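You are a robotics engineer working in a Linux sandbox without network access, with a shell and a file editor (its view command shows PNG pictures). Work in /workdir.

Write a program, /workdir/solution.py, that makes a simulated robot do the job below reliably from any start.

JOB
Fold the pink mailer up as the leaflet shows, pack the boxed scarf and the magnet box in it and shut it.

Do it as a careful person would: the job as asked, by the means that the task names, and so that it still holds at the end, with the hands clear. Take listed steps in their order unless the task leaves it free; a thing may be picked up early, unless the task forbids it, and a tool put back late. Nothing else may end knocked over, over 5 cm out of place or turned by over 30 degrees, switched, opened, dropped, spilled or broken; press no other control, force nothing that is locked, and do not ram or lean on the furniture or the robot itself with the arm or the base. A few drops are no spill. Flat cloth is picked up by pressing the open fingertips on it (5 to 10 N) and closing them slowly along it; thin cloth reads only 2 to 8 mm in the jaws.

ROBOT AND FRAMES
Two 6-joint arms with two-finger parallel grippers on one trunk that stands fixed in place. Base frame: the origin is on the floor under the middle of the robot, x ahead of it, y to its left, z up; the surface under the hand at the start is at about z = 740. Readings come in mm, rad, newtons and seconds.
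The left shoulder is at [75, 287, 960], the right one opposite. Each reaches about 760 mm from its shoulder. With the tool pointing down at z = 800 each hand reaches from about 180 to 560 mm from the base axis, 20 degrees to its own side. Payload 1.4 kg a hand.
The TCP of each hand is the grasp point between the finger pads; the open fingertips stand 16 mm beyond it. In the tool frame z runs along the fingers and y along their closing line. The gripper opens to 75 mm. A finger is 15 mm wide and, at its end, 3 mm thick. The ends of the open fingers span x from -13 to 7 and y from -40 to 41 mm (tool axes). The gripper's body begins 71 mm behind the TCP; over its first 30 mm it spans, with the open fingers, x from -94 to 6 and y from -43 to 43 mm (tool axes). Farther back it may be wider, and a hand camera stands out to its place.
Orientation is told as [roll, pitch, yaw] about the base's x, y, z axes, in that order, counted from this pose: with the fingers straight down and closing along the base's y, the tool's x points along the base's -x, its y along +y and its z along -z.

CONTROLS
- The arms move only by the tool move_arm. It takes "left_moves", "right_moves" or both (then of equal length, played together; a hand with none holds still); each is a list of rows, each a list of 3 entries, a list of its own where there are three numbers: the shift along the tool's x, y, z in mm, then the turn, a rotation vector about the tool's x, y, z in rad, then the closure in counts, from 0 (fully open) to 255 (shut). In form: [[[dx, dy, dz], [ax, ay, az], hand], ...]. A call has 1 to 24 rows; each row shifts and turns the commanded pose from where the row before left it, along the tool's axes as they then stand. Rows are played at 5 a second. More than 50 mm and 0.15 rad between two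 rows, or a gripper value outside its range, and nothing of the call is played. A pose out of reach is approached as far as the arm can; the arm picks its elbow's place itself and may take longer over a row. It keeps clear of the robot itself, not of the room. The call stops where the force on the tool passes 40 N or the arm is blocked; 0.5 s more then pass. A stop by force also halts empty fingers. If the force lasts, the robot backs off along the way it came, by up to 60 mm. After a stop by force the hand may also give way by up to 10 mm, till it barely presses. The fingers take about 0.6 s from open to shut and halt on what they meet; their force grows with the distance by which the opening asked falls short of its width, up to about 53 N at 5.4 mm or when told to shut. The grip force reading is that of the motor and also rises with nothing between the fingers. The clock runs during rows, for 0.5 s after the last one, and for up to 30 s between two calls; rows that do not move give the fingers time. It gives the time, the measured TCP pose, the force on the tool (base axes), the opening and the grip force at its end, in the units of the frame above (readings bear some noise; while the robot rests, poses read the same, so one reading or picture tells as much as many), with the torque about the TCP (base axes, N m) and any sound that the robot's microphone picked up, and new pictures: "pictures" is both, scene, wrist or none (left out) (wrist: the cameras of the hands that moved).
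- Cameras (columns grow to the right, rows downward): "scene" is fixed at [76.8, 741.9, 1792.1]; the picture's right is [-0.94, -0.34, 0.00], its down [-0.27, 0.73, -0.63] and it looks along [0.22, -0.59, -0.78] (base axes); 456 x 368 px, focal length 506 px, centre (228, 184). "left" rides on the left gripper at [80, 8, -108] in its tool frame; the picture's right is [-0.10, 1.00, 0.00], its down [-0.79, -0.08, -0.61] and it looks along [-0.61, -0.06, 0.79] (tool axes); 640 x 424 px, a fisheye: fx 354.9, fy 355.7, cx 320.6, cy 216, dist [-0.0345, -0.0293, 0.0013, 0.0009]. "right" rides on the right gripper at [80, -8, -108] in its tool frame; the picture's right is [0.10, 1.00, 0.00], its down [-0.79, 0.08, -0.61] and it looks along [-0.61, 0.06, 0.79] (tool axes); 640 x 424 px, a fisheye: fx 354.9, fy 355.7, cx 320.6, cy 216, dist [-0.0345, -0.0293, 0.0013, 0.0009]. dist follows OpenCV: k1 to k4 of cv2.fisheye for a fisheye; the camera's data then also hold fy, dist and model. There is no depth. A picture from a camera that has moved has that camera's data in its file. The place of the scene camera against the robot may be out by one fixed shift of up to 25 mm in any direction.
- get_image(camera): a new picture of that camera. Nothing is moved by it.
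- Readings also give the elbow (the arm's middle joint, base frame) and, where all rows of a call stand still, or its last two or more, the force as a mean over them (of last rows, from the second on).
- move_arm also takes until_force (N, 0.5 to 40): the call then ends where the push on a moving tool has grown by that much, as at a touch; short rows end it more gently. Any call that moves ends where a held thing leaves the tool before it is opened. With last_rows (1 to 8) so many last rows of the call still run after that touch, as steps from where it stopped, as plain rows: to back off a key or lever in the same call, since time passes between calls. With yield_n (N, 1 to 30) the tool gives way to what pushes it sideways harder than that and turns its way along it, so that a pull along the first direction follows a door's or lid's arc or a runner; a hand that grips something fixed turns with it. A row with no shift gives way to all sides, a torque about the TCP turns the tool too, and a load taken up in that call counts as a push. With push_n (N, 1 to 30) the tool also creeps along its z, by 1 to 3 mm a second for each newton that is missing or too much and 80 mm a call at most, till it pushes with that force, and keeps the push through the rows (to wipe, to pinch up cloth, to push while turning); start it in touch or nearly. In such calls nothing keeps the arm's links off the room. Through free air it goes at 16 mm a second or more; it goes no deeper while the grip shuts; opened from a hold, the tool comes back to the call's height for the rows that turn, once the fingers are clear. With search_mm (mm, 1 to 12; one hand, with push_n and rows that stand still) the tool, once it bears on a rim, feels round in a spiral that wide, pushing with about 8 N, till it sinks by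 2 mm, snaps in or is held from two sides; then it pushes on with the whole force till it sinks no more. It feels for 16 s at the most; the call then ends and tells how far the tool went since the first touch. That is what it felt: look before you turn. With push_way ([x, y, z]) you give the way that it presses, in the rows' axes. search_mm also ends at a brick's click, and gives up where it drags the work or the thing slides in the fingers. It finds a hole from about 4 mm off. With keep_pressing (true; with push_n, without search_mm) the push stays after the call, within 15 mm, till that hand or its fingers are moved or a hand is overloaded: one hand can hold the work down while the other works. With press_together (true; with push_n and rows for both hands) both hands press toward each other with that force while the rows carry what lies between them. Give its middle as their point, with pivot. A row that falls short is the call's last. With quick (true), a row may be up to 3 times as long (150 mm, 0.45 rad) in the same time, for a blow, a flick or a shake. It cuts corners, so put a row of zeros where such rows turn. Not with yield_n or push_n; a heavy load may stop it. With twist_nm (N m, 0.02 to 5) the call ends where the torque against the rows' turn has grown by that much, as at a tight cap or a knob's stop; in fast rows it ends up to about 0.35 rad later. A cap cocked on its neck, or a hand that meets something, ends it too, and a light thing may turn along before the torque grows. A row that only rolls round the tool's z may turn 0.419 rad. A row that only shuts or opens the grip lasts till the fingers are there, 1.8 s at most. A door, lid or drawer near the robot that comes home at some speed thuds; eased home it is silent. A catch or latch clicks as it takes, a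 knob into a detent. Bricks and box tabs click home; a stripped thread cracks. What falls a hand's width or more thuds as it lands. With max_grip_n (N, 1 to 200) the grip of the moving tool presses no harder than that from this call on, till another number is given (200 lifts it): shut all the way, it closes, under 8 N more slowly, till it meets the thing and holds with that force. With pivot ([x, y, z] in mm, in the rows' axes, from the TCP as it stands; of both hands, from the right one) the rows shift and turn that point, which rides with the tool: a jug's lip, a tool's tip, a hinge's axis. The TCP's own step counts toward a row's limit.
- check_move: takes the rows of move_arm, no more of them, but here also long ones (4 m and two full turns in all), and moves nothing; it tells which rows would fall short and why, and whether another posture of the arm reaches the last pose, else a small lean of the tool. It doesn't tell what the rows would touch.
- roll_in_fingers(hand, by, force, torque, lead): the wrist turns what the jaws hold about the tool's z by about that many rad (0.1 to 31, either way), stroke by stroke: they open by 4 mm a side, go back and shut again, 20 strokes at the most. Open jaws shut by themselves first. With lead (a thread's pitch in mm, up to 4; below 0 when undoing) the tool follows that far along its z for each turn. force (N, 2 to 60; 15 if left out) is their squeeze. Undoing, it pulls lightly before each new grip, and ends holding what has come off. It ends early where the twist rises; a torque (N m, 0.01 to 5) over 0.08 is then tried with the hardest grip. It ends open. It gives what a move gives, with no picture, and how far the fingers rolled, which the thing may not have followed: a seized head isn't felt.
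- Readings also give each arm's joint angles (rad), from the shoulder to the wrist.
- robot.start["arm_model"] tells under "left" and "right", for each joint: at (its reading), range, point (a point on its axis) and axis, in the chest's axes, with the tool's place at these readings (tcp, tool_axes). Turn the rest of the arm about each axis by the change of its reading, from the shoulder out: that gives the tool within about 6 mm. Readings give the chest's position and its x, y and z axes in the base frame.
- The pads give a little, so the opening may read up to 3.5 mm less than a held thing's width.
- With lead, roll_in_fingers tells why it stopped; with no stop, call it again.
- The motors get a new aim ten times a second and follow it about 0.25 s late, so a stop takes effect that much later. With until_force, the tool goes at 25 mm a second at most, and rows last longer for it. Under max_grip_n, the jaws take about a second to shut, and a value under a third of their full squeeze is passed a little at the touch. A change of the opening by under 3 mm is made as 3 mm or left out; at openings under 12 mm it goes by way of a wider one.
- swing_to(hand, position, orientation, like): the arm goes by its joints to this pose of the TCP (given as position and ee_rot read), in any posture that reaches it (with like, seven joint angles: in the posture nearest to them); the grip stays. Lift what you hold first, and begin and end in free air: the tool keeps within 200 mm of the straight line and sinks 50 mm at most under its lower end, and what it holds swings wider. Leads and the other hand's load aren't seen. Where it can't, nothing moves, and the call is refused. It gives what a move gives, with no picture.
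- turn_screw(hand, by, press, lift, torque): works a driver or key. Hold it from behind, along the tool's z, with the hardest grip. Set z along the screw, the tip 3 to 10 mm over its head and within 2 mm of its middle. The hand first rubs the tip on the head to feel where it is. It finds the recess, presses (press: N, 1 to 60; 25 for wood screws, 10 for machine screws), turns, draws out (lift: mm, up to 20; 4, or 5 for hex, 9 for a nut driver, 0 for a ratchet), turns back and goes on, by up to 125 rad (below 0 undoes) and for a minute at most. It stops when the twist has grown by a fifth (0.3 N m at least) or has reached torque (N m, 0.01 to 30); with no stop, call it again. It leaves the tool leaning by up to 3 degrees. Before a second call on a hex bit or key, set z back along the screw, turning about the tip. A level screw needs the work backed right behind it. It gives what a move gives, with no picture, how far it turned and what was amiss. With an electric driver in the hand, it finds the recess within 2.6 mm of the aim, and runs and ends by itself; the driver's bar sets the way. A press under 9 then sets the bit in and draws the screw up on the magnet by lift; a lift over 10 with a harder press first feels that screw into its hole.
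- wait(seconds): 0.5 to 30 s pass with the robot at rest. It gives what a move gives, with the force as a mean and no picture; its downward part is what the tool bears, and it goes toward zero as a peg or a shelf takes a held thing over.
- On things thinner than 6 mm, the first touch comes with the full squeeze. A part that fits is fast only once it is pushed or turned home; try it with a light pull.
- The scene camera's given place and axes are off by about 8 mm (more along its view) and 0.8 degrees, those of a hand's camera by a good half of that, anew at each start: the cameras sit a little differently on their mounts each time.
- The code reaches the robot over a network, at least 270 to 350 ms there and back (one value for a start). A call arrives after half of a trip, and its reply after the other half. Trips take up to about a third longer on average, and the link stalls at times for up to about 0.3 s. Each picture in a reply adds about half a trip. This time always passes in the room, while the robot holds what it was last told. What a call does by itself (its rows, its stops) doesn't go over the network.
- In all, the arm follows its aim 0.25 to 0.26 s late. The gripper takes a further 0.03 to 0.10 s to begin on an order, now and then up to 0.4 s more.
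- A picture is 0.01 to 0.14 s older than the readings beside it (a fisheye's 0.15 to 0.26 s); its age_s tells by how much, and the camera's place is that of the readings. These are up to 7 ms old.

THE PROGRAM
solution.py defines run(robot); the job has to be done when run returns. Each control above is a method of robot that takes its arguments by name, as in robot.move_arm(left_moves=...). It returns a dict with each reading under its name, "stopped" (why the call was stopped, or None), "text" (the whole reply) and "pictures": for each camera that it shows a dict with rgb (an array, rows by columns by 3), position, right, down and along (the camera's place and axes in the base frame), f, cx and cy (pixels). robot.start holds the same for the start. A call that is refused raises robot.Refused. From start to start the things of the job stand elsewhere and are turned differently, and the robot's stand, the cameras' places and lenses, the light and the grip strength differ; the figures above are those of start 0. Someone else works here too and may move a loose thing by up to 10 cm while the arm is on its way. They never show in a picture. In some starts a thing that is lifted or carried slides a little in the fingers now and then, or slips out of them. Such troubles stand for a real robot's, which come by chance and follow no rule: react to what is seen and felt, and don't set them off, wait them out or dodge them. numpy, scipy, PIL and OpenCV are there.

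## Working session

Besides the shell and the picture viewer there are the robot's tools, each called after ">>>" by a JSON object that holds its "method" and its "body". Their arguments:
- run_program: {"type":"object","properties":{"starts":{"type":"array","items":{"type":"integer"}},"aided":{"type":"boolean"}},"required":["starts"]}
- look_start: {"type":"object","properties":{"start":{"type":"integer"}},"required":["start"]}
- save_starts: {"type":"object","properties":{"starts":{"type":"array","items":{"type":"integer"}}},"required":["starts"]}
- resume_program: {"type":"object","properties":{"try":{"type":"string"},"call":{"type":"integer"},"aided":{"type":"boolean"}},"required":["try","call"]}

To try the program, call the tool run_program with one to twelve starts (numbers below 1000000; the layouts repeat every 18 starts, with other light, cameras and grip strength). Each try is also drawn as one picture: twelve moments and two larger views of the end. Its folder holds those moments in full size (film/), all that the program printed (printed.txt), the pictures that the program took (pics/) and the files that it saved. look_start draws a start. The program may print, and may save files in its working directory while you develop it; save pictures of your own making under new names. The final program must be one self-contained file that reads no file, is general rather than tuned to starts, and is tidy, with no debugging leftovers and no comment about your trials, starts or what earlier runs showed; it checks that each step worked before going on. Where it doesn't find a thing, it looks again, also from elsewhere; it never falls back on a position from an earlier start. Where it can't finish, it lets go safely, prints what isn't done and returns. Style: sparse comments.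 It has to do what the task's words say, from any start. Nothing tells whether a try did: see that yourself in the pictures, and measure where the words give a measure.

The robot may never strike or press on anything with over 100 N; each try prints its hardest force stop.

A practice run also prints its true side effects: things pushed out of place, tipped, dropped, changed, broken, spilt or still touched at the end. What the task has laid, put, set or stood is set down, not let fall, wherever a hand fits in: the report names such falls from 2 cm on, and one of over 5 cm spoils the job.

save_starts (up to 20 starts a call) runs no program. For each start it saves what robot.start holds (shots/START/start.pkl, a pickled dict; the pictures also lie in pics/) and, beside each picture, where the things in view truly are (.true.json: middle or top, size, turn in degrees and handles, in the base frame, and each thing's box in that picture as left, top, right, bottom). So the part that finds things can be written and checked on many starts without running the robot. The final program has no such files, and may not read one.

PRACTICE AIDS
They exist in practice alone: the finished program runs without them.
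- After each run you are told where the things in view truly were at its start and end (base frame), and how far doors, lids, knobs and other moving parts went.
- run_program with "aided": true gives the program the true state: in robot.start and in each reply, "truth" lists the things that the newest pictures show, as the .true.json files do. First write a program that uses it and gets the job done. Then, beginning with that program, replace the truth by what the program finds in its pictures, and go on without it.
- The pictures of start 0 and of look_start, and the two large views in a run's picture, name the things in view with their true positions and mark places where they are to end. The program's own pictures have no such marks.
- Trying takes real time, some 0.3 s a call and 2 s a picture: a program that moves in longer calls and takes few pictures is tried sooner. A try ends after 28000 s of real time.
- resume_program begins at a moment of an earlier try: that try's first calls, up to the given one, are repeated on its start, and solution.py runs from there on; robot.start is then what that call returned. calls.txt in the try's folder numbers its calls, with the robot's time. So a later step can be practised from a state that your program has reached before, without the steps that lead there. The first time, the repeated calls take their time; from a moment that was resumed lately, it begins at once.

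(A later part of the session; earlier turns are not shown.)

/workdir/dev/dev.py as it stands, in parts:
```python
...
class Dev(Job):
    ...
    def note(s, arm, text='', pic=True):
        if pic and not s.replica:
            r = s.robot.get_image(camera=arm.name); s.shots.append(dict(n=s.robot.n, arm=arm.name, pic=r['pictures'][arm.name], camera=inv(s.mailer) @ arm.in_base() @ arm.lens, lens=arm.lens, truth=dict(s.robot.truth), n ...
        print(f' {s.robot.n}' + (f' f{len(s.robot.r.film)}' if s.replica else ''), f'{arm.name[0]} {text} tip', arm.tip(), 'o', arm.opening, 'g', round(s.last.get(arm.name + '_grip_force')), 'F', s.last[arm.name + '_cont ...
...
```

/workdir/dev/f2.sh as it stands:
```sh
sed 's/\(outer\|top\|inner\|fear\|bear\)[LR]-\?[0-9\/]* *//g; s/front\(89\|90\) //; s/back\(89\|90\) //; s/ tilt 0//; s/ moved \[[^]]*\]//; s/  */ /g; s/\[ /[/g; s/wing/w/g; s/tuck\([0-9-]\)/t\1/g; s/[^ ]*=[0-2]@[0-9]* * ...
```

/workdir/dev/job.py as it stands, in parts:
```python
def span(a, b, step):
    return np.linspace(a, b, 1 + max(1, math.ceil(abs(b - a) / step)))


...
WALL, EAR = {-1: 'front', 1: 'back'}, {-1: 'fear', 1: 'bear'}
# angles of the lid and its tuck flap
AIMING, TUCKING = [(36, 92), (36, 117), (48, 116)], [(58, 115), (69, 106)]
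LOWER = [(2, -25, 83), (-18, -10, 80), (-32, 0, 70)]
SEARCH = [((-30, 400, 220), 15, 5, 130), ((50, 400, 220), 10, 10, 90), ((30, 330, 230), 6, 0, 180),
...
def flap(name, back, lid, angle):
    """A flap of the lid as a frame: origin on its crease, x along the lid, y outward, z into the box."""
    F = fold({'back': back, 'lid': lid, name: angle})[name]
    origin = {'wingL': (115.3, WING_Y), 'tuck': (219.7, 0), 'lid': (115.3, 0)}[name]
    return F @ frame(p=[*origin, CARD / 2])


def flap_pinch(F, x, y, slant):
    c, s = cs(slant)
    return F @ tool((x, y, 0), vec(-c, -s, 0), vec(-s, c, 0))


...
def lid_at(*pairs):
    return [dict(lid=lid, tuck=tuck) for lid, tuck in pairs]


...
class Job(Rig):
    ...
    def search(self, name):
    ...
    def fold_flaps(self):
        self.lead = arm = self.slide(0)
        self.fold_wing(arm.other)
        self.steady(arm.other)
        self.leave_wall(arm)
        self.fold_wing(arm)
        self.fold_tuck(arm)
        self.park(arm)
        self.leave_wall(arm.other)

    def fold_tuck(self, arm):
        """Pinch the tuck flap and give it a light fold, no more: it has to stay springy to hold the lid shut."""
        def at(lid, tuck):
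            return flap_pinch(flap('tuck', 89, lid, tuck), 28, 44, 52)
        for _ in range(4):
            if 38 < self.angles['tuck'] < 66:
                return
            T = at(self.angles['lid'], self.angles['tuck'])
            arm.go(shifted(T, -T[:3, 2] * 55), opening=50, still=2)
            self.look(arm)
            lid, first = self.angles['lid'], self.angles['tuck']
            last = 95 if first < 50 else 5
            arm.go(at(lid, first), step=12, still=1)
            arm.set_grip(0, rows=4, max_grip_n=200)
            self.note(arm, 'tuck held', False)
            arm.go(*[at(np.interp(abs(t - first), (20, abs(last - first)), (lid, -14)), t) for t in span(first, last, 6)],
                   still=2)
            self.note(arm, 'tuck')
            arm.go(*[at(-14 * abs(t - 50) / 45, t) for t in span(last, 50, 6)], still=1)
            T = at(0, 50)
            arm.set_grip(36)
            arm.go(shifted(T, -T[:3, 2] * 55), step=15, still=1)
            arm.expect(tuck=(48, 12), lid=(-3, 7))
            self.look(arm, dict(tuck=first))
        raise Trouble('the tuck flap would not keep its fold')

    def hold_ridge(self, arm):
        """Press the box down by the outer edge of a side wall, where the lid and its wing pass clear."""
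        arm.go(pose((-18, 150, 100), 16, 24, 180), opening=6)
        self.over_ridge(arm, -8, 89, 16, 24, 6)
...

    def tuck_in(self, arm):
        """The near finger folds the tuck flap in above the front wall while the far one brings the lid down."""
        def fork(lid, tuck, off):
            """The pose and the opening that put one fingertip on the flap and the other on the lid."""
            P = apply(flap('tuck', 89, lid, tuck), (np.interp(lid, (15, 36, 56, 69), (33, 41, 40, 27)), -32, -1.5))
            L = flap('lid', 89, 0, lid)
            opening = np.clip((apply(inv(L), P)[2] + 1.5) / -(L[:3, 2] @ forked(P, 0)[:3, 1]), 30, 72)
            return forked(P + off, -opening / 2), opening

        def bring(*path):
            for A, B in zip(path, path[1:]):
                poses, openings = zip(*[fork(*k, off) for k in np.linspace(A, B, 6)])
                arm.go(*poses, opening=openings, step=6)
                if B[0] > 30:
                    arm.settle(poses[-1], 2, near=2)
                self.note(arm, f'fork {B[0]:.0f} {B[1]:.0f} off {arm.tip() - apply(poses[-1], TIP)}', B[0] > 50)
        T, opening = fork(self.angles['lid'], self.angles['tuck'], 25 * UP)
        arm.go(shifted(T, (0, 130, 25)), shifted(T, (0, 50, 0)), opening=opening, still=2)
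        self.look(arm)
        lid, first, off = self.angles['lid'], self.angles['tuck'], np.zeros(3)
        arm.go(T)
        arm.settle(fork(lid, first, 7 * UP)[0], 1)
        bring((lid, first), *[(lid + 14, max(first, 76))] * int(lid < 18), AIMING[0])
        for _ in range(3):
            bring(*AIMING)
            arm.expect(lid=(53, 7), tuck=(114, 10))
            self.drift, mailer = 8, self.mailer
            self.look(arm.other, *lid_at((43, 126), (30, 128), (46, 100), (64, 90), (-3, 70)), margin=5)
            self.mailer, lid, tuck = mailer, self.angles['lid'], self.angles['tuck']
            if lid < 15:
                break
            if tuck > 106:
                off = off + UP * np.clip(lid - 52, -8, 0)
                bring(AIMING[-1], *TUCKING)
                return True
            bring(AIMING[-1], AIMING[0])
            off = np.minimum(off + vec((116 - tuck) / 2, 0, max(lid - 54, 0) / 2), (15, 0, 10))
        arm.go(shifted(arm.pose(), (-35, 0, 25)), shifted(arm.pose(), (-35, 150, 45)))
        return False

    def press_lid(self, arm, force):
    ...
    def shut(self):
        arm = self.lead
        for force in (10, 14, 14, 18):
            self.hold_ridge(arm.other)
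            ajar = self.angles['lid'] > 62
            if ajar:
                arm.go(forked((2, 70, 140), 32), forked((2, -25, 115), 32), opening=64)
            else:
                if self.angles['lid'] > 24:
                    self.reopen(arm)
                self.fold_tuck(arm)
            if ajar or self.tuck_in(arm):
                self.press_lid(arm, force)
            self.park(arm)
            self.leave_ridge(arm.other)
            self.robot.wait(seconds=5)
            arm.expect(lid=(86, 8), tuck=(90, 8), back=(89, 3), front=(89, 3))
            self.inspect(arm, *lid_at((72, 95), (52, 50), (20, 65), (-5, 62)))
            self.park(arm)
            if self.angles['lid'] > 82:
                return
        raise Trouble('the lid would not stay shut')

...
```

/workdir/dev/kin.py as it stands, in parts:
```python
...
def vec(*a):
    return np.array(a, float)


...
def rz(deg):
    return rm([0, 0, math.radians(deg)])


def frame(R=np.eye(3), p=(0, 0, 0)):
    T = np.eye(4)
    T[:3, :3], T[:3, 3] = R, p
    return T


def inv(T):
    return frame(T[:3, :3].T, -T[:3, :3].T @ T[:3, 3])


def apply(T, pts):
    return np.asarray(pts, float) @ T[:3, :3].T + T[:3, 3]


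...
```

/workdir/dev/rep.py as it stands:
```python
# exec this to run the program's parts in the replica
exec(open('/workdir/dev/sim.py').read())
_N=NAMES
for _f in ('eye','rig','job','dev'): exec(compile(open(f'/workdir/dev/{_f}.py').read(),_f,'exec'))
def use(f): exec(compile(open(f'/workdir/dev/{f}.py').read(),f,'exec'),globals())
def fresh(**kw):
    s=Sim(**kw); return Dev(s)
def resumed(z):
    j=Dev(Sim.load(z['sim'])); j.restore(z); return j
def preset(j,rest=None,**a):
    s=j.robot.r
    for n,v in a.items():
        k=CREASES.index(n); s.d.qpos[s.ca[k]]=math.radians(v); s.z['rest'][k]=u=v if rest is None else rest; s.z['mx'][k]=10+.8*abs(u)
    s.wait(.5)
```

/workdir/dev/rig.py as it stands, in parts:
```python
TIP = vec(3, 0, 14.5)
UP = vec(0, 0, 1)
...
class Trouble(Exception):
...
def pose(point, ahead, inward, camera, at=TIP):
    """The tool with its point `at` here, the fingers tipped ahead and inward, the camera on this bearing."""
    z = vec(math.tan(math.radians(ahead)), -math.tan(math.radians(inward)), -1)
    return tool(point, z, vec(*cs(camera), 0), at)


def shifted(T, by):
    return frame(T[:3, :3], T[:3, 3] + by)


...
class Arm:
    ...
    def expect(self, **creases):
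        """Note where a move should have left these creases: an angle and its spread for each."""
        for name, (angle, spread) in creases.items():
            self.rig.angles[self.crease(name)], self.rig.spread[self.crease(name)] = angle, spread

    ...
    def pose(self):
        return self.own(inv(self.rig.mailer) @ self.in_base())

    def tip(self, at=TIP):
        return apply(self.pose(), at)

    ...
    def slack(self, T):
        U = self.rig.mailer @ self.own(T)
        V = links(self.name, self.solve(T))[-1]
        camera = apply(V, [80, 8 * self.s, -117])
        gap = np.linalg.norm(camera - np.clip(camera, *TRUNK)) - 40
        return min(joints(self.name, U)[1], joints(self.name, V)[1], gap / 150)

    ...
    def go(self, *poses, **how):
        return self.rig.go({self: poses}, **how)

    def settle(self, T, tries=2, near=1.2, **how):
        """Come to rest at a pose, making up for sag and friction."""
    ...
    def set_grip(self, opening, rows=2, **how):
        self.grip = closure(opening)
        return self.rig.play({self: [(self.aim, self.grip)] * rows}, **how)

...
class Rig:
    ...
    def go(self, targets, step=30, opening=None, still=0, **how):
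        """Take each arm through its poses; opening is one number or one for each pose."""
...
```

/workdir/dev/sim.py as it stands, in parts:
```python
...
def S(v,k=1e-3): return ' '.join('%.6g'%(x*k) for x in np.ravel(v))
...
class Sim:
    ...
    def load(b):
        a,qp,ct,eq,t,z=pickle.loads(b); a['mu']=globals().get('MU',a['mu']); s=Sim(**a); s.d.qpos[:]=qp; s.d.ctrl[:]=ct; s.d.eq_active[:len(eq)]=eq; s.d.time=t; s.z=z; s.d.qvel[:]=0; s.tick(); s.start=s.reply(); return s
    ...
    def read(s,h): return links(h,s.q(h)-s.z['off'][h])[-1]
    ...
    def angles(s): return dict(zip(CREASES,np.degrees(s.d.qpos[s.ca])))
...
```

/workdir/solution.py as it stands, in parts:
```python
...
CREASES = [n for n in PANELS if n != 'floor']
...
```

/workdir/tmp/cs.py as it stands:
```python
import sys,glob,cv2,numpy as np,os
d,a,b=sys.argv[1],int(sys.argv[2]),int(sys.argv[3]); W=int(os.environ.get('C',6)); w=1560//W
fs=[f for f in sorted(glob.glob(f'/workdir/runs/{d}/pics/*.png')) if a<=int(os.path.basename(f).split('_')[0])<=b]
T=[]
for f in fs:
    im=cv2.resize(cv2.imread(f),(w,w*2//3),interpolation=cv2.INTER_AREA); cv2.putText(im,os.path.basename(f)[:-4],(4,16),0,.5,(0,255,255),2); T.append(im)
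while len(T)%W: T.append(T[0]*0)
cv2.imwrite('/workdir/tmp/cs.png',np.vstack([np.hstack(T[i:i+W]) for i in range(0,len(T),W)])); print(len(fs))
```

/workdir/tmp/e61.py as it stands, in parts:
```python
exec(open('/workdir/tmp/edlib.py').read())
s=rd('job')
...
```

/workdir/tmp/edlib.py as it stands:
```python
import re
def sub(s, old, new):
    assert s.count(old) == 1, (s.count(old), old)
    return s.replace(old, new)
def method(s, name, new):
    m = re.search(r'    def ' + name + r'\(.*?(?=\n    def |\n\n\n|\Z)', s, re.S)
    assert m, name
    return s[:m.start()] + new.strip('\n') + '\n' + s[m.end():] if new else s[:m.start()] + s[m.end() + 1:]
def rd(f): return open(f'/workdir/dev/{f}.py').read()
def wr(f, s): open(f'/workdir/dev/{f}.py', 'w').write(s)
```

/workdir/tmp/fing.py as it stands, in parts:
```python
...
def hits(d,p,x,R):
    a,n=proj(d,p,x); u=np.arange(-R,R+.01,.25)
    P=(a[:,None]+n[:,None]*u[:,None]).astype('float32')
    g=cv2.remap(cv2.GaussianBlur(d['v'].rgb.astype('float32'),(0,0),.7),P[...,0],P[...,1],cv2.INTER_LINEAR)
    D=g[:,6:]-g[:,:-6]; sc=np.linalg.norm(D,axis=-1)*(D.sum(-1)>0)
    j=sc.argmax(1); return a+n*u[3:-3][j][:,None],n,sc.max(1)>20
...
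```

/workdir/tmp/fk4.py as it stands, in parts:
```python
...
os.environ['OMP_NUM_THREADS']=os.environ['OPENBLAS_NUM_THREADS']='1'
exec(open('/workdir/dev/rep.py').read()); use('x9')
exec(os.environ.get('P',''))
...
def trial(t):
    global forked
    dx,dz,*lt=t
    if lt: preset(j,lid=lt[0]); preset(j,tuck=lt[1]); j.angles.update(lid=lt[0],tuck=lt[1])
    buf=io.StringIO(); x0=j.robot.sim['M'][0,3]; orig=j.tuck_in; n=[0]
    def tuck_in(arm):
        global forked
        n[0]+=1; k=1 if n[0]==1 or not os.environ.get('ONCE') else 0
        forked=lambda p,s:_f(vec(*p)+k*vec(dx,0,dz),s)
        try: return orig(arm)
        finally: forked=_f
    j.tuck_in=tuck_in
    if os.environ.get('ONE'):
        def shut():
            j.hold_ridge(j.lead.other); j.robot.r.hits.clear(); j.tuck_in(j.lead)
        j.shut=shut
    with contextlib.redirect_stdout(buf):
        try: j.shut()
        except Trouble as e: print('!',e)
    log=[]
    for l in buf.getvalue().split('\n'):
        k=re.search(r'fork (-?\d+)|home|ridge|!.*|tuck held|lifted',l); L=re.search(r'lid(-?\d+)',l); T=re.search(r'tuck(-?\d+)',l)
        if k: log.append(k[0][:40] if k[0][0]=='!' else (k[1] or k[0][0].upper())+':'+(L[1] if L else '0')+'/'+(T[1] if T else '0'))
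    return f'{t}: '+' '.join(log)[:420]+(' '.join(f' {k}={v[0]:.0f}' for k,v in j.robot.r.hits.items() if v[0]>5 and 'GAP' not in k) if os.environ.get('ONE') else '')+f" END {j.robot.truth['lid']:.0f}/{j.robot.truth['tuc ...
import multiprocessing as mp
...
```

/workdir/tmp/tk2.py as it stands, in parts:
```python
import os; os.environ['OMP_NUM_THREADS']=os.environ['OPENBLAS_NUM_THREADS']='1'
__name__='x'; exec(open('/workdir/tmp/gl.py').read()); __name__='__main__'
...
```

```bash
cd /workdir; sed -n 96,104p dev/sim.py | cut -c1-260; cat > tmp/fk5.py <<'EOF'
import sys,io,contextlib,os,re,itertools
os.environ['OMP_NUM_THREADS']=os.environ['OPENBLAS_NUM_THREADS']='1'
exec(open('/workdir/dev/rep.py').read()); use('x9')
j=resumed(pickle.load(open(f'/workdir/tmp/st_a_fold_flaps.pkl','rb')))
with contextlib.redirect_stdout(io.StringIO()): j.hold_ridge(j.lead.other)
_f=forked
class Done(Exception): pass
def trial(t):
    global forked
    (mu,lk,dx,dz),P=t; buf=io.StringIO(); S=j.robot.r; x0=j.robot.sim['M'][0,3]; exec(P,globals())
    for g in range(S.m.ngeom):
        if S.m.geom(g).name!='table': S.m.geom_friction[g,0]=mu if 'fing' in S.m.geom(g).name else min(mu,.45)
    S.Mp[CREASES.index('lid')]*=lk
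    if 'REST' in globals(): preset(j,lid=REST[0]); preset(j,tuck=REST[1]); j.angles.update(lid=REST[0],tuck=REST[1])
    forked=lambda p,s:_f(vec(*p)+vec(dx,0,dz),s)
    look=j.look
    def stop(arm,*a,**k):
        if arm is not j.lead and not os.environ.get('FULL'): raise Done
        return look(arm,*a,**k)
    j.look=stop
    with contextlib.redirect_stdout(buf):
        try: j.tuck_in(j.lead)
        except Done: pass
        except Trouble as e: print('!',e)
    log=[]
    for l in buf.getvalue().split('\n'):
        k=re.search(r'fork (-?\d+)|!.*',l); L=re.search(r'lid(-?\d+)',l); T=re.search(r'tuck(-?\d+)',l)
        if k: log.append('!' if k[0][0]=='!' else (L[1] if L else '0')+'/'+(T[1] if T else '0'))
    a=j.robot.truth
    return f"{'ok ' if a['tuck']>104 and a['lid']>30 else 'BAD'} {t[0]}: "+' '.join(log)+f" slid {j.robot.sim['M'][0,3]-x0:.0f}"
import multiprocessing as mp
cases=eval(sys.argv[1])
with mp.get_context('fork').Pool(2,maxtasksperchild=1) as Q:
    for P in sys.argv[2:] or ['']:
        print('##',P[:200])
        for r in Q.imap(trial,[(c,P) for c in cases],1): print(r,flush=True)
EOF
time python tmp/fk5.py "[(m,k,dx,dz) for m in (.3,.6) for k in (1,.7) for dx,dz in ((0,-4),(8,-4),(0,-12))]"
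```

```text
    def touch(s,h):
        b=s.m.body(h).id; mujoco.mj_rnePostConstraint(s.m,s.d); return s.d.cfrc_ext[b:b+3,3:].sum(0)
    def angles(s): return dict(zip(CREASES,np.degrees(s.d.qpos[s.ca])))
    def body(s,n): b=s.d.body(n); return frame(b.xmat.reshape(3,3).copy(),b.xpos*1e3)
    def tick(s):
        z=s.z; th=np.degrees(s.d.qpos[s.ca]); Y=np.interp(abs(th),[0,7,11,44,78,97,124,154,171],[5,6,8,25,38,45,54,68,73])
        z['rest']=np.clip(z['rest'],th-Y,th+Y); M=s.Mp*np.interp(abs(th),[0,10,20],[.7,.9,1])
        s.m.jnt_stiffness[s.cj]=M*.9/np.radians(Y); s.m.qpos_spring[s.ca]=np.radians(z['rest']); s.m.dof_frictionloss[s.m.jnt_dofadr[s.cj]]=M*.1
        if s.d.eq_active[s.m.eq('kouterL').id] and s.d.eq_active[s.m.eq('kouterR').id]: s.d.eq_active[-2:]=1
## 
BAD (0.3, 1, 0, -4): 8/64 54/68 61/52 73/52 slid 1
BAD (0.3, 1, 8, -4): 6/59 55/52 59/51 72/51 slid -0
BAD (0.3, 1, 0, -12): 17/56 63/53 65/51 78/51 slid -0
BAD (0.3, 0.7, 0, -4): 12/56 57/55 61/52 74/52 slid -0
BAD (0.3, 0.7, 8, -4): 9/55 57/52 59/52 72/52 slid -0
BAD (0.3, 0.7, 0, -12): 20/54 64/52 66/52 79/52 slid -0
ok  (0.6, 1, 0, -4): 5/74 46/84 47/122 46/125 slid 1
ok  (0.6, 1, 8, -4): 2/73 46/95 32/130 35/131 slid 1
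ok  (0.6, 1, 0, -12): 9/83 55/83 60/121 53/126 slid 7
ok  (0.6, 0.7, 0, -4): 6/72 48/81 50/120 58/119 slid 2
ok  (0.6, 0.7, 8, -4): 3/72 47/94 36/131 44/128 slid 2
BAD (0.6, 0.7, 0, -12): 11/80 57/77 63/109 72/104 slid 14
real	0m44.232s
user	1m24.679s
sys	0m0.139s
```

```bash
cd /workdir; cp dev/job.py tmp/job_049.py; cp dev/eye.py tmp/eye_049.py; cat > tmp/e62.py <<'EOF'
exec(open('/workdir/tmp/edlib.py').read())
s=rd('job')
s=sub(s,"""# angles of the lid and its tuck flap
AIMING, TUCKING = [(36, 92), (36, 117), (48, 116)], [(58, 115), (69, 106)]
""","""# angles of the lid and its tuck flap, the near finger's distance from their crease and the far one's from the lid
AIMING = [(22, 104, 38, 8), (36, 114, 39, 0), (48, 116, 40, 0)]
TUCKING = [(58, 115, 38, 0), (69, 106, 27, 0)]
FIRST = (42, 20), (5, 88, 40, 20)
""")
s=method(s,'tuck_in','''
    def tuck_in(self, arm):
        """The near finger folds the tuck flap in above the front wall, then the far one brings the lid down."""
        def fork(lid, tuck, out, spare, off):
            """The pose and the opening that put one fingertip on the flap and the other behind the lid."""
            P, L = apply(flap('tuck', 89, lid, tuck), (out, -32, -1.5)), flap('lid', 89, 0, lid)
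            opening = np.clip((apply(inv(L), P)[2] + 1.5) / -(L[:3, 2] @ forked(P, 0)[:3, 1]) + spare, 30, 72)
            return forked(P + off, -opening / 2), opening

        def bring(*path):
            for A, B in zip(path, path[1:]):
                poses, openings = zip(*[fork(*k, off) for k in np.linspace(A, B, 6)])
                arm.go(*poses, opening=openings, step=6)
                if B[0] > 20:
                    arm.settle(poses[-1], 2, near=2)
                self.note(arm, f'fork {B[0]:.0f} {B[1]:.0f} off {arm.tip() - apply(poses[-1], TIP)}', B[0] > 50)
        T, opening = fork(self.angles['lid'], self.angles['tuck'], *FIRST[0], 25 * UP)
        arm.go(shifted(T, (0, 130, 25)), shifted(T, (0, 50, 0)), opening=opening, still=2)
        self.look(arm)
        start, off = (self.angles['lid'], self.angles['tuck'], *FIRST[0]), np.zeros(3)
        arm.go(T)
        arm.settle(fork(*start, 7 * UP)[0], 1)
        bring(start, (start[0] + FIRST[1][0], *FIRST[1][1:]), *AIMING[:2])
        for _ in range(3):
            bring(*AIMING[1:])
            arm.expect(lid=(53, 7), tuck=(114, 10))
            self.drift, mailer = 8, self.mailer
            self.look(arm.other, *lid_at((43, 126), (30, 128), (46, 100), (66, 84), (-3, 70)), margin=5)
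            self.mailer, lid, tuck = mailer, self.angles['lid'], self.angles['tuck']
            if lid < 15 or (lid > 60 and tuck < 95):
                break
            if tuck > 106:
                off = off + UP * np.clip(lid - 52, -8, 0)
                bring(AIMING[-1], *TUCKING)
                return True
            bring(*AIMING[:0:-1])
            off = np.minimum(off + vec((116 - tuck) / 2, 0, max(lid - 54, 0) / 2), (15, 0, 10))
        arm.go(shifted(arm.pose(), (-35, 0, 25)), shifted(arm.pose(), (-35, 150, 45)))
        return False
''')
wr('job',s)
EOF
python tmp/e62.py; C="[(.3,1,0,-4),(.4,.7,0,-4),(.45,1,8,-4),(.45,.7,0,-12),(.45,1,-8,-4),(.45,1.2,0,4),(.8,1.2,-8,-4),(.8,1,0,-12)]"; time python tmp/fk5.py "$C" "" "REST=(-11,60)"
```

```text
## 
ok  (0.3, 1, 0, -4): -2/83 23/110 36/121 56/113 slid 0
BAD (0.4, 0.7, 0, -4): 9/58 45/52 61/52 74/52 slid -0
ok  (0.45, 1, 8, -4): -5/82 20/118 27/131 47/127 slid 0
ok  (0.45, 0.7, 0, -12): 4/92 33/121 40/127 65/114 slid 1
BAD (0.45, 1, -8, -4): -10/53 ! 5/52 ! ! ! ! 15/50 ! ! ! 45/61 slid -17
ok  (0.45, 1.2, 0, 4): -6/79 18/101 32/114 43/117 slid 0
BAD (0.8, 1.2, -8, -4): -10/53 0/130 -5/74 -4/74 slid 0
ok  (0.8, 1, 0, -12): -2/100 31/118 46/124 55/125 slid 1
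## REST=(-11,60)
ok  (0.3, 1, 0, -4): -6/89 16/111 34/122 54/116 slid 0
ok  (0.4, 0.7, 0, -4): -5/88 26/107 36/121 52/118 slid 1
ok  (0.45, 1, 8, -4): -7/88 17/116 28/130 47/126 slid 0
ok  (0.45, 0.7, 0, -12): -2/99 31/118 39/127 66/114 slid 1
BAD (0.45, 1, -8, -4): -10/96 ! 7/102 ! ! 68/62 71/62 slid 46
ok  (0.45, 1.2, 0, 4): -8/82 14/104 33/113 44/116 slid 0
BAD (0.8, 1.2, -8, -4): -10/96 ! 6/103 ! ! 59/66 62/69 slid 59
ok  (0.8, 1, 0, -12): -6/102 28/117 44/123 54/125 slid 1
real	1m3.527s
user	1m57.487s
sys	0m0.263s
```

```bash
cd /workdir; cat > tmp/e63.py <<'EOF'
exec(open('/workdir/tmp/edlib.py').read())
s=rd('job')
s=sub(s,"FIRST = (42, 20), (5, 88, 40, 20)","FIRST = (38, 20), (3, 88, 37, 20)")
s=sub(s,"T, opening = fork(self.angles['lid'], self.angles['tuck'], *FIRST[0], 25 * UP)","T, opening = fork(self.angles['lid'], self.angles['tuck'] - 15, *FIRST[0], 22 * UP)")
s=sub(s,"start, off = (self.angles['lid'], self.angles['tuck'], *FIRST[0]), np.zeros(3)","start, off = (self.angles['lid'], self.angles['tuck'] - 15, *FIRST[0]), np.zeros(3)")
s=sub(s,"arm.settle(fork(*start, 7 * UP)[0], 1)","arm.settle(fork(*start, off)[0], 1)")
wr('job',s)
EOF
python tmp/e63.py; C="[(.3,1,0,-4),(.4,.7,0,-4),(.45,1,8,-4),(.45,.7,0,-12),(.45,1,-8,-4),(.45,1.2,0,4),(.8,1.2,-8,-4),(.45,.8,8,-10)]"; time python tmp/fk5.py "$C" "" "REST=(-11,58)"
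```

```text
## 
BAD (0.3, 1, 0, -4): 2/64 43/52 61/52 73/51 slid -0
BAD (0.4, 0.7, 0, -4): 6/57 45/52 61/52 73/52 slid -0
ok  (0.45, 1, 8, -4): -6/75 21/120 28/130 46/127 slid 1
BAD (0.45, 0.7, 0, -12): 11/53 48/52 65/51 78/51 slid -0
ok  (0.45, 1, -8, -4): -4/86 29/98 42/109 57/107 slid 1
ok  (0.45, 1.2, 0, 4): -7/76 21/99 32/116 45/114 slid 0
BAD (0.8, 1.2, -8, -4): -5/89 27/100 41/108 59/100 slid 1
BAD (0.45, 0.8, 8, -10): 3/56 43/52 62/51 76/51 slid -0
## REST=(-11,58)
ok  (0.3, 1, 0, -4): -7/85 23/110 36/122 56/113 slid 0
ok  (0.4, 0.7, 0, -4): -6/85 29/106 36/122 52/117 slid 1
ok  (0.45, 1, 8, -4): -8/83 21/118 27/131 46/127 slid 0
ok  (0.45, 0.7, 0, -12): -4/96 35/119 39/127 65/114 slid 1
ok  (0.45, 1, -8, -4): -6/89 27/100 42/108 57/105 slid 1
ok  (0.45, 1.2, 0, 4): -9/79 18/101 33/114 44/117 slid 0
BAD (0.8, 1.2, -8, -4): -7/90 25/101 41/107 60/99 slid 1
ok  (0.45, 0.8, 8, -10): -7/90 17/122 27/135 57/126 slid 1
real	0m58.892s
user	1m50.883s
sys	0m0.157s
```

```bash
cd /workdir; for f in runs/048_*/out.txt; do echo -n "${f:9:8} "; grep -E " tuck tip| tuck held|fork|=== fold_flaps" $f | head -6 | python -c "
import sys,re
for l in sys.stdin:
    k=re.search(r'fork (-?\d+) (\d+)|tuck held|tuck tip|===',l)[0]; g=lambda n:(re.search(n+r'(-?\d+)',l) or [0,0])[1]
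    print(k.replace('fork ','f').replace(' ','_'),f\"{g('lid')}/{g(' tuck')}\",end='  ')
print()"; done; cat > tmp/rc.py <<'EOF'
import os; os.environ['OMP_NUM_THREADS']='1'
exec(open('/workdir/dev/rep.py').read()); use('x9')
j=resumed(pickle.load(open(f'/workdir/tmp/st_a_fold_flaps.pkl','rb')))
for x,y,yaw in ((395,0,0),(380,-15,-5),(415,15,5)):
  j.mailer=frame(rz(yaw),(x,y,740))
  for arm in j.arms:
    arm.offset=np.zeros(6); print(x,arm.name,[round(float(arm.slack(flap_pinch(flap('tuck',89,l,t),28,44,52))),2) for l,t in ((-14,95),(-14,102),(-14,110),(-20,110),(-26,110),(0,50))])
EOF
python tmp/rc.py
```

```text
start120 tuck_held -13/0  tuck_tip -13/92  === -11/48  f3_76 2/78  f44_90 53/73  f49_113 60/104  
start127 tuck_held -19/3  tuck_tip -20/99  === -14/52  f1_76 -4/77  f44_90 50/84  f49_113 56/116  
start146 tuck_held -17/0  tuck_tip -14/94  === -12/49  f2_76 0/74  f44_90 52/78  f49_113 58/112  
start201 tuck_held -14/0  tuck_tip -14/93  === -10/49  f4_76 0/76  f44_90 52/79  f49_113 59/113  
start205 tuck_held -14/0  tuck_tip -13/92  === -11/48  f4_76 8/64  f44_90 56/64  f49_113 65/84  
start211 tuck_held -20/3  tuck_tip -17/96  === -13/51  f1_76 0/73  f44_90 56/80  f49_113 66/93  
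start214 
start32/ tuck_held -17/0  tuck_tip -19/98  === -13/52  f0_76 -2/77  f44_90 52/79  f49_113 58/103  
start36/ tuck_held -16/0  tuck_tip -16/94  === -12/49  f2_76 -2/75  f44_90 53/76  f49_113 60/98  
start39/ tuck_held -17/0  tuck_tip -15/94  === -12/50  f3_76 0/75  f44_90 52/80  f49_113 57/116  
start41/ tuck_held -18/3  tuck_tip -22/102  === -13/54  f1_76 0/77  f44_90 48/82  f49_113 56/104  
start46/ tuck_held -13/-2  tuck_tip -13/93  === -11/48  f4_76 7/70  f44_90 56/67  f49_113 67/83  
395 left [0.07, -0.15, -0.37, -0.19, -0.01, 0.6]
395 right [0.07, -0.15, -0.37, -0.19, -0.01, 0.6]
380 left [0.08, -0.14, -0.36, -0.18, 0.01, 0.62]
380 right [-0.02, -0.26, -0.49, -0.3, -0.11, 0.48]
415 left [0.07, -0.15, -0.36, -0.19, -0.0, 0.6]
415 right [0.17, -0.04, -0.25, -0.07, 0.11, 0.75]
```

```bash
cd /workdir; C="[(.3,.8,0,-4),(.4,.6,4,-6),(.45,1,12,-4),(.45,.7,0,-16),(.45,1,-12,-4),(.45,1.2,0,8),(.8,1.2,-8,-4),(.45,.8,8,-10),(.8,1.3,0,0),(.6,1,-8,6)]"; time python tmp/fk5.py "$C" "REST=(-13,59)" "REST=(-13,59); AIMING=[(36,92,41,0),(36,117,41,0),(48,116,40,0)]; FIRST=(33,10),(14,76,33,10)" "REST=(-13,70)"
```

```text
## REST=(-13,59)
ok  (0.3, 0.8, 0, -4): -8/84 28/108 36/121 56/113 slid 1
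ok  (0.4, 0.6, 4, -6): -8/84 31/115 34/127 55/120 slid 1
ok  (0.45, 1, 12, -4): -11/79 13/120 24/133 41/131 slid 0
ok  (0.45, 0.7, 0, -16): -5/102 27/126 42/129 69/114 slid 1
BAD (0.45, 1, -12, -4): -7/90 27/97 45/101 60/96 slid 1
ok  (0.45, 1.2, 0, 8): -11/76 15/99 32/108 43/112 slid 0
BAD (0.8, 1.2, -8, -4): -9/91 25/102 42/107 60/99 slid 1
ok  (0.45, 0.8, 8, -10): -9/89 15/122 32/132 56/127 slid 1
ok  (0.8, 1.3, 0, 0): -11/85 21/106 38/114 47/117 slid 0
BAD (0.6, 1, -8, 6): -10/81 19/95 38/98 50/100 slid 0
## REST=(-13,59); AIMING=[(36,92,41,0),(36,117,41,0),(48,116,40,0)]; FIRST=(33,10),(14,76,33,10)
ok  (0.3, 0.8, 0, -4): 0/79 45/89 38/122 47/123 slid 1
ok  (0.4, 0.6, 4, -6): 0/80 47/92 39/126 46/128 slid 1
BAD (0.45, 1, 12, -4): -6/79 42/106 25/134 28/131 slid 1
BAD (0.45, 0.7, 0, -16): 9/88 60/79 69/90 78/79 slid 18
BAD (0.45, 1, -12, -4): 3/78 43/79 47/103 57/103 slid 1
BAD (0.45, 1.2, 0, 8): -8/74 ! ! 21/84 ! 52/60 60/61 slid 55
ok  (0.8, 1.2, -8, -4): 0/80 43/83 45/109 55/110 slid 1
ok  (0.45, 0.8, 8, -10): 0/84 51/101 33/134 49/131 slid 2
ok  (0.8, 1.3, 0, 0): -5/78 37/92 39/118 47/118 slid 0
BAD (0.6, 1, -8, 6): -4/74 40/84 40/101 51/95 slid 6
## REST=(-13,70)
ok  (0.3, 0.8, 0, -4): -10/90 16/111 36/121 52/117 slid 0
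ok  (0.4, 0.6, 4, -6): -10/92 26/115 34/128 54/121 slid 1
ok  (0.45, 1, 12, -4): -12/87 9/121 25/132 41/131 slid 0
ok  (0.45, 0.7, 0, -16): -6/108 27/122 41/129 70/113 slid 1
BAD (0.45, 1, -12, -4): -9/93 22/101 45/100 56/100 slid 0
BAD (0.45, 1.2, 0, 8): -12/80 -5/114 -10/74 -10/74 slid -0
BAD (0.8, 1.2, -8, -4): -10/93 22/104 42/107 59/102 slid 1
ok  (0.45, 0.8, 8, -10): -10/96 12/122 31/132 54/128 slid 0
ok  (0.8, 1.3, 0, 0): -11/87 19/107 34/115 46/118 slid 0
BAD (0.6, 1, -8, 6): -11/84 15/92 ! ! 56/87 61/93 slid 1
real	1m53.158s
user	3m31.430s
sys	0m0.337s
```

```bash
cd /workdir; C=3 python tmp/cs.py 049_start1022 580 662; sed -n '510,552p' runs/049_start1022/calls.txt | awk '{printf "%s:%s%s ", $1, $2, substr($4,1,1)}'
```

```text
7
510:1011.5m 511:1015.3m 512:1015.6g 513:1017.8m 514:1019.2m 515:1020.6m 516:1023.9m 517:1027.9m 518:1029.3m 519:1030.8m 520:1032.2m 521:1034.2m 522:1035.6m 523:1037.1m 524:1038.5m 525:1040.5m 526:1041.9m 527:1042.2g 528:1047.4m 529:1048.8m 530:1050.2m 531:1051.7m 532:1053.7m 533:1055.1m 534:1056.5m 535:1057.9m 536:1061.2m 537:1063.6m 538:1074.4w 539:1075.8m 540:1077.7m 541:1080.7m 542:1082.1m 543:1083.5m 544:1084.8m 545:1086.9m 546:1092.7w 547:1094.5m 548:1094.8g 549:1100.8m 550:1102.6m 551:1104.4m 552:1104.7g 
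```

View /workdir/tmp/cs.png

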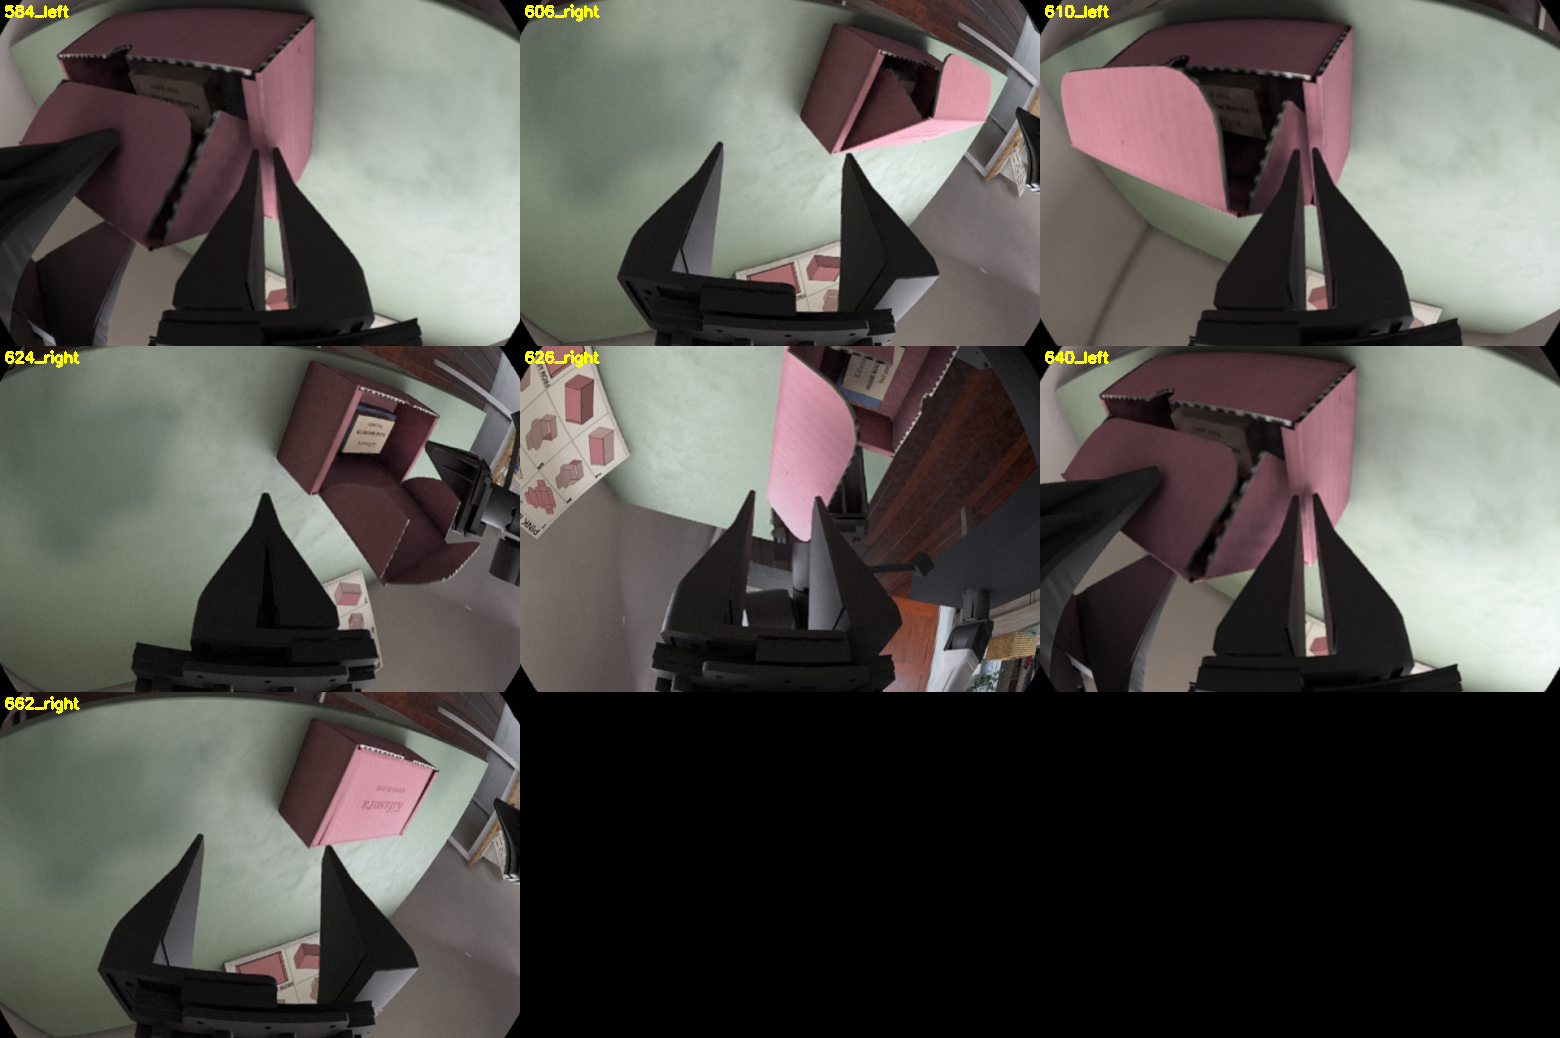

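```bash
cd /workdir; cat > tmp/e64.py <<'EOF'
exec(open('/workdir/tmp/edlib.py').read())
s=rd('job')
s=sub(s,"""AIMING = [(22, 104, 38, 8), (36, 114, 39, 0), (48, 116, 40, 0)]
TUCKING = [(58, 115, 38, 0), (69, 106, 27, 0)]
FIRST = (38, 20), (3, 88, 37, 20)
LOWER = [(2, -25, 83), (-18, -10, 80), (-32, 0, 70)]
""","""AIMING = [(21, 107, 38, 8), (36, 117, 39, 0), (47, 119, 40, 0)]
TUCKING = [(58, 116, 38, 0), (69, 107, 27, 0), (76, 98, 14, 0)]
LOWER = [(-10, -25, 79), (-22, -10, 76), (-32, 0, 70)]
""")
s=sub(s,"self.angles['tuck'] - 15, *FIRST[0], 22 * UP)","self.angles['tuck'] - 15, 38, 20, 22 * UP)")
s=sub(s,"self.angles['tuck'] - 15, *FIRST[0]), np.zeros(3)","self.angles['tuck'] - 15, 38, 20), np.zeros(3)")
s=sub(s,"bring(start, (start[0] + FIRST[1][0], *FIRST[1][1:]), *AIMING[:2])","bring(start, (start[0] + 4, 90, 37, 20), *AIMING[:2])")
s=sub(s,"arm.expect(lid=(53, 7), tuck=(114, 10))","arm.expect(lid=(52, 7), tuck=(116, 10))")
s=sub(s,"forked((2, 70, 140), 32), forked((2, -25, 115), 32)","forked((-10, 70, 140), 32), forked((-10, -25, 115), 32)")
s=method(s,'fold_tuck','''
    def fold_tuck(self, arm):
        """Pinch the tuck flap and give it a light fold, no more: it has to stay springy to hold the lid shut."""
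        def at(lid, tuck):
            return flap_pinch(flap('tuck', 89, lid, tuck), 28, 44, 52)

        def bend(A, B, still):
            arm.go(*[at(*k) for k in np.linspace(A, B, len(span(A[1], B[1], 6)))], still=still)
        for _ in range(4):
            if 44 < self.angles['tuck'] < 69:
                return
            T = at(self.angles['lid'], self.angles['tuck'])
            arm.go(shifted(T, -T[:3, 2] * 55), opening=50, still=2)
            self.look(arm)
            lid, first = self.angles['lid'], self.angles['tuck']
            farthest = (-28, 109) if first < 58 else (-14, 12)
            arm.go(at(lid, first), step=12, still=1)
            arm.set_grip(0, rows=4, max_grip_n=200)
            self.note(arm, 'tuck held', False)
            bend((lid, first), farthest, 6)
            self.note(arm, 'tuck')
            bend(farthest, (-2, 57), 1)
            T = at(-2, 57)
            arm.set_grip(36)
            arm.go(shifted(T, -T[:3, 2] * 55), step=15, still=1)
            arm.expect(tuck=(57, 12), lid=(-8, 7))
            self.look(arm, dict(tuck=first))
        raise Trouble('the tuck flap would not keep its fold')
''')
wr('job',s)
s=open('/workdir/tmp/fk5.py').read()
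s=sub(s,"try: j.tuck_in(j.lead)","try:\n            if j.tuck_in(j.lead): j.lead.go(*[forked(p,32) for p in LOWER],opening=64,step=6,still=1); j.note(j.lead,'fork 99')")
s=sub(s,"a['tuck']>104 and a['lid']>30","(a['lid']>70 and a['tuck']>80)")
s=sub(s,"""+f" slid""","""+' '+' '.join(f'{k}={v[0]:.0f}' for k,v in S.hits.items() if v[0]>4 and 'GAP' not in k and not k.startswith('l_'))+f" slid""")
s=sub(s,"S=j.robot.r;","S=j.robot.r; S.hits.clear();")
open('/workdir/tmp/fk6.py','w').write(s)
EOF
python tmp/e64.py; C="[(.3,.8,0,-4),(.45,1,12,-4),(.45,.7,0,-16),(.45,1,-12,-4),(.45,1.2,5,9),(.8,1.2,-8,-4),(.45,.8,8,-10),(.8,1.3,0,0),(.6,1,-8,6),(.6,1,0,-5)]"; time FULL=1 python tmp/fk6.py "$C" "REST=(-13,59)"; (SAVE=0 SHOW='===|hits|!|Trying|tuck held|tuck tip' W=200 python dev/var.py x9 pack_magnets shut ac "MU=(.6,.45)" | sh dev/f2.sh | cut -c1-220| head -30)
```

```text
## REST=(-13,59)
ok  (0.3, 0.8, 0, -4): -8/87 23/113 37/123 55/116 59/121 75/108 84/94 89/90 r_f0:tuck=7 r_f0:lid=9 slid 1
ok  (0.45, 1, 12, -4): -11/83 9/122 24/135 40/133 57/136 59/137 48/152 87/90 r_f0:tuck=24 r_f0:lid=45 r_f2:tuck=6 r_f0:front=22 slid -17
ok  (0.45, 0.7, 0, -16): -3/105 25/124 41/132 68/119 78/116 81/116 ! ! 95/91 94/85 r_f0:tuck=63 r_f0:lid=80 r_f0:front=17 slid -21
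ok  (0.45, 1, -12, -4): -7/92 26/100 44/105 59/100 49/103 56/110 63/108 69/108 77/98 92/87 r_f0:tuck=7 r_f0:lid=10 slid 2
ok  (0.45, 1.2, 5, 9): -11/74 13/104 27/118 35/123 51/125 63/122 66/127 92/86 r_f0:tuck=15 r_f0:lid=39 slid -0
ok  (0.8, 1.2, -8, -4): -8/92 24/105 42/110 59/103 48/108 56/113 63/110 68/111 65/131 74/98 r_f0:tuck=11 r_f0:lid=34 r_f0:front=6 slid 1
ok  (0.45, 0.8, 8, -10): -9/92 12/124 32/134 54/130 61/132 63/133 ! 55/146 93/86 r_f0:tuck=15 r_f0:lid=57 r_f1:tuck=33 r_f2:tuck=44 r_f0:front=21 slid -14
ok  (0.8, 1.3, 0, 0): -11/87 19/109 38/117 45/121 63/123 69/124 ! 63/136 92/87 r_f0:tuck=24 r_f0:lid=66 slid -0
ok  (0.6, 1, -8, 6): -10/83 17/97 39/100 48/103 40/102 49/112 58/113 63/114 78/99 87/91 r_f0:tuck=11 r_f0:lid=18 slid 1
ok  (0.6, 1, 0, -5): -9/91 26/112 35/125 51/121 69/112 76/112 71/124 93/86 r_f0:tuck=19 r_f0:lid=46 slid 2
## MU=(.6,.45)
a 413 f377 r tuck held tip [81.8 42.4 193. ] o 2.9 g 53 F [17.5,0.2,4.9] lid-11 wL94 wR93 M [3
a 415 f403 r tuck tip [74.5 39.3 162.5] o 2.9 g 53 F [-1.6,-2.2,9.3] back87 lid-20 t104 wL94 wR93 
a === fold_flaps call 424 t 672 lid-10 t60 wL94 wR93
a hits r_f0:=39@150 r_f0:=27@77 l_f0:wL=22@80 l_f0:lid=3@154 GAP w2-w2=11@198 l_f0:=49@324 l_f0:=29@413 r_f0:wR=8@261 r_f0:lid=6@323 r_f1:
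a === shut call 478 t 746 lid92 t87 wL94 wR93
a hits l_f0:=26@522 GAP w2-fing1_2=32@497 l_f0:=9@570 r_f0:tuck=18@592 GAP w2-fing-1_2=21@519 GAP rail-fing1_1=31@538 r_f0:lid=51@606 GAP rail-fing1_2=20@560 GAP rail-fing-1_2=5@587 r_f0:fr
c 419 f379 r tuck held tip [80.3 42.4 193.1] o 2.9 g 53 F [18.5,0.4,5.3] lid-11 wL97 wR96 M [3
c 421 f405 r tuck tip [75. 39. 162.2] o 2.9 g 53 F [-2.0,-2.3,9.9] back87 lid-21 t104 wL96 wR96 
c === fold_flaps call 430 t 677 lid-10 t60 wL96 wR96
c hits r_f0:=37@76 r_f0:=29@203 l_f0:wL=14@78 GAP w2-w2=25@198 l_f0:=41@326 l_f0:=31@278 r_f0:wR=9@267 r_f0:lid=3@326 r_f1
c === shut call 483 t 750 lid91 t88 wL96 wR95
c hits l_f0:=28@567 GAP w2-fing1_2=30@498 r_f0:tuck=40@595 l_f0:=9@569 GAP w2-fing-1_2=18@522 r_f0:lid=58@604 GAP rail-fing1_2=20@560 GAP rail-fing-1_2=3@607 r_f0:front=6@625
real	1m27.503s
user	2m49.667s
sys	0m0.136s
```

```bash
cd /workdir; cat > tmp/e65.py <<'EOF'
exec(open('/workdir/tmp/edlib.py').read())
s=rd('job')
s=sub(s,"""TUCKING = [(58, 116, 38, 0), (69, 107, 27, 0), (76, 98, 14, 0)]
LOWER = [(-10, -25, 79), (-22, -10, 76), (-32, 0, 70)]
""","""TUCKING = [(58, 115, 38, 0), (69, 106, 27, 0)]
LOWER = [(-2, -25, 81), (-18, -10, 79), (-32, 0, 70)]
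""")
s=sub(s,"forked((-10, 70, 140), 32), forked((-10, -25, 115), 32)","forked((-2, 70, 140), 32), forked((-2, -25, 115), 32)")
s=sub(s,"np.clip(lid - 52, -8, 0)","np.clip(lid - 54, -8, 0)")
s=sub(s,"(47, 119, 40, 0)]","(47, 118, 40, 0)]")
wr('job',s)
EOF
python tmp/e65.py; C="[(.3,.8,0,-4),(.45,1,12,-4),(.45,.7,0,-16),(.45,1,-12,-4),(.45,1.2,5,9),(.8,1.2,-8,-4),(.45,.8,8,-10),(.8,1.3,0,0),(.6,1,-8,6),(.6,1,0,-5)]"; time FULL=1 python tmp/fk6.py "$C" "REST=(-11,60)" "REST=(-11,48); exec(open('/workdir/tmp/old_tuck.py').read())" 2>&1 | head -11
```

```text
## REST=(-11,60)
ok  (0.3, 0.8, 0, -4): -6/88 22/113 37/124 55/115 59/120 74/110 93/86 r_f0:tuck=7 r_f0:lid=9 slid 1
ok  (0.45, 1, 12, -4): -9/85 9/122 21/136 31/134 56/136 58/138 86/91 r_f0:tuck=16 r_f0:lid=39 r_f0:front=20 slid -14
ok  (0.45, 0.7, 0, -16): 0/106 26/125 42/132 68/118 79/115 82/115 83/92 r_f0:tuck=9 r_f0:lid=34 r_f0:front=15 slid -11
ok  (0.45, 1, -12, -4): -5/92 25/100 44/105 59/100 49/103 56/109 62/108 69/107 91/88 r_f0:tuck=7 r_f0:lid=10 slid 2
ok  (0.45, 1.2, 5, 9): -10/75 13/104 27/118 35/122 51/124 63/122 86/93 r_f0:tuck=7 r_f0:lid=14 slid -0
ok  (0.8, 1.2, -8, -4): -7/93 24/105 42/110 59/102 48/109 55/114 64/110 67/112 92/87 r_f0:tuck=7 r_f0:lid=15 slid 3
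ok  (0.45, 0.8, 8, -10): -7/95 12/124 31/135 54/129 61/131 64/132 84/92 r_f0:tuck=15 r_f0:lid=40 r_f0:front=17 slid -13
ok  (0.8, 1.3, 0, 0): -9/88 19/109 37/117 44/121 67/118 73/121 92/87 r_f0:tuck=8 r_f0:lid=23 slid 2
ok  (0.6, 1, -8, 6): -8/83 17/97 39/101 48/102 39/103 49/112 58/114 65/116 86/93 r_f0:tuck=6 r_f0:lid=11 slid 1
ok  (0.6, 1, 0, -5): -7/92 25/112 35/126 52/119 71/109 77/111 92/87 r_f0:tuck=8 r_f0:lid=15 slid 2
Still running in the background as job /tmp/bash_jobs.1000/197b41c16b8a (pid 21576).
```

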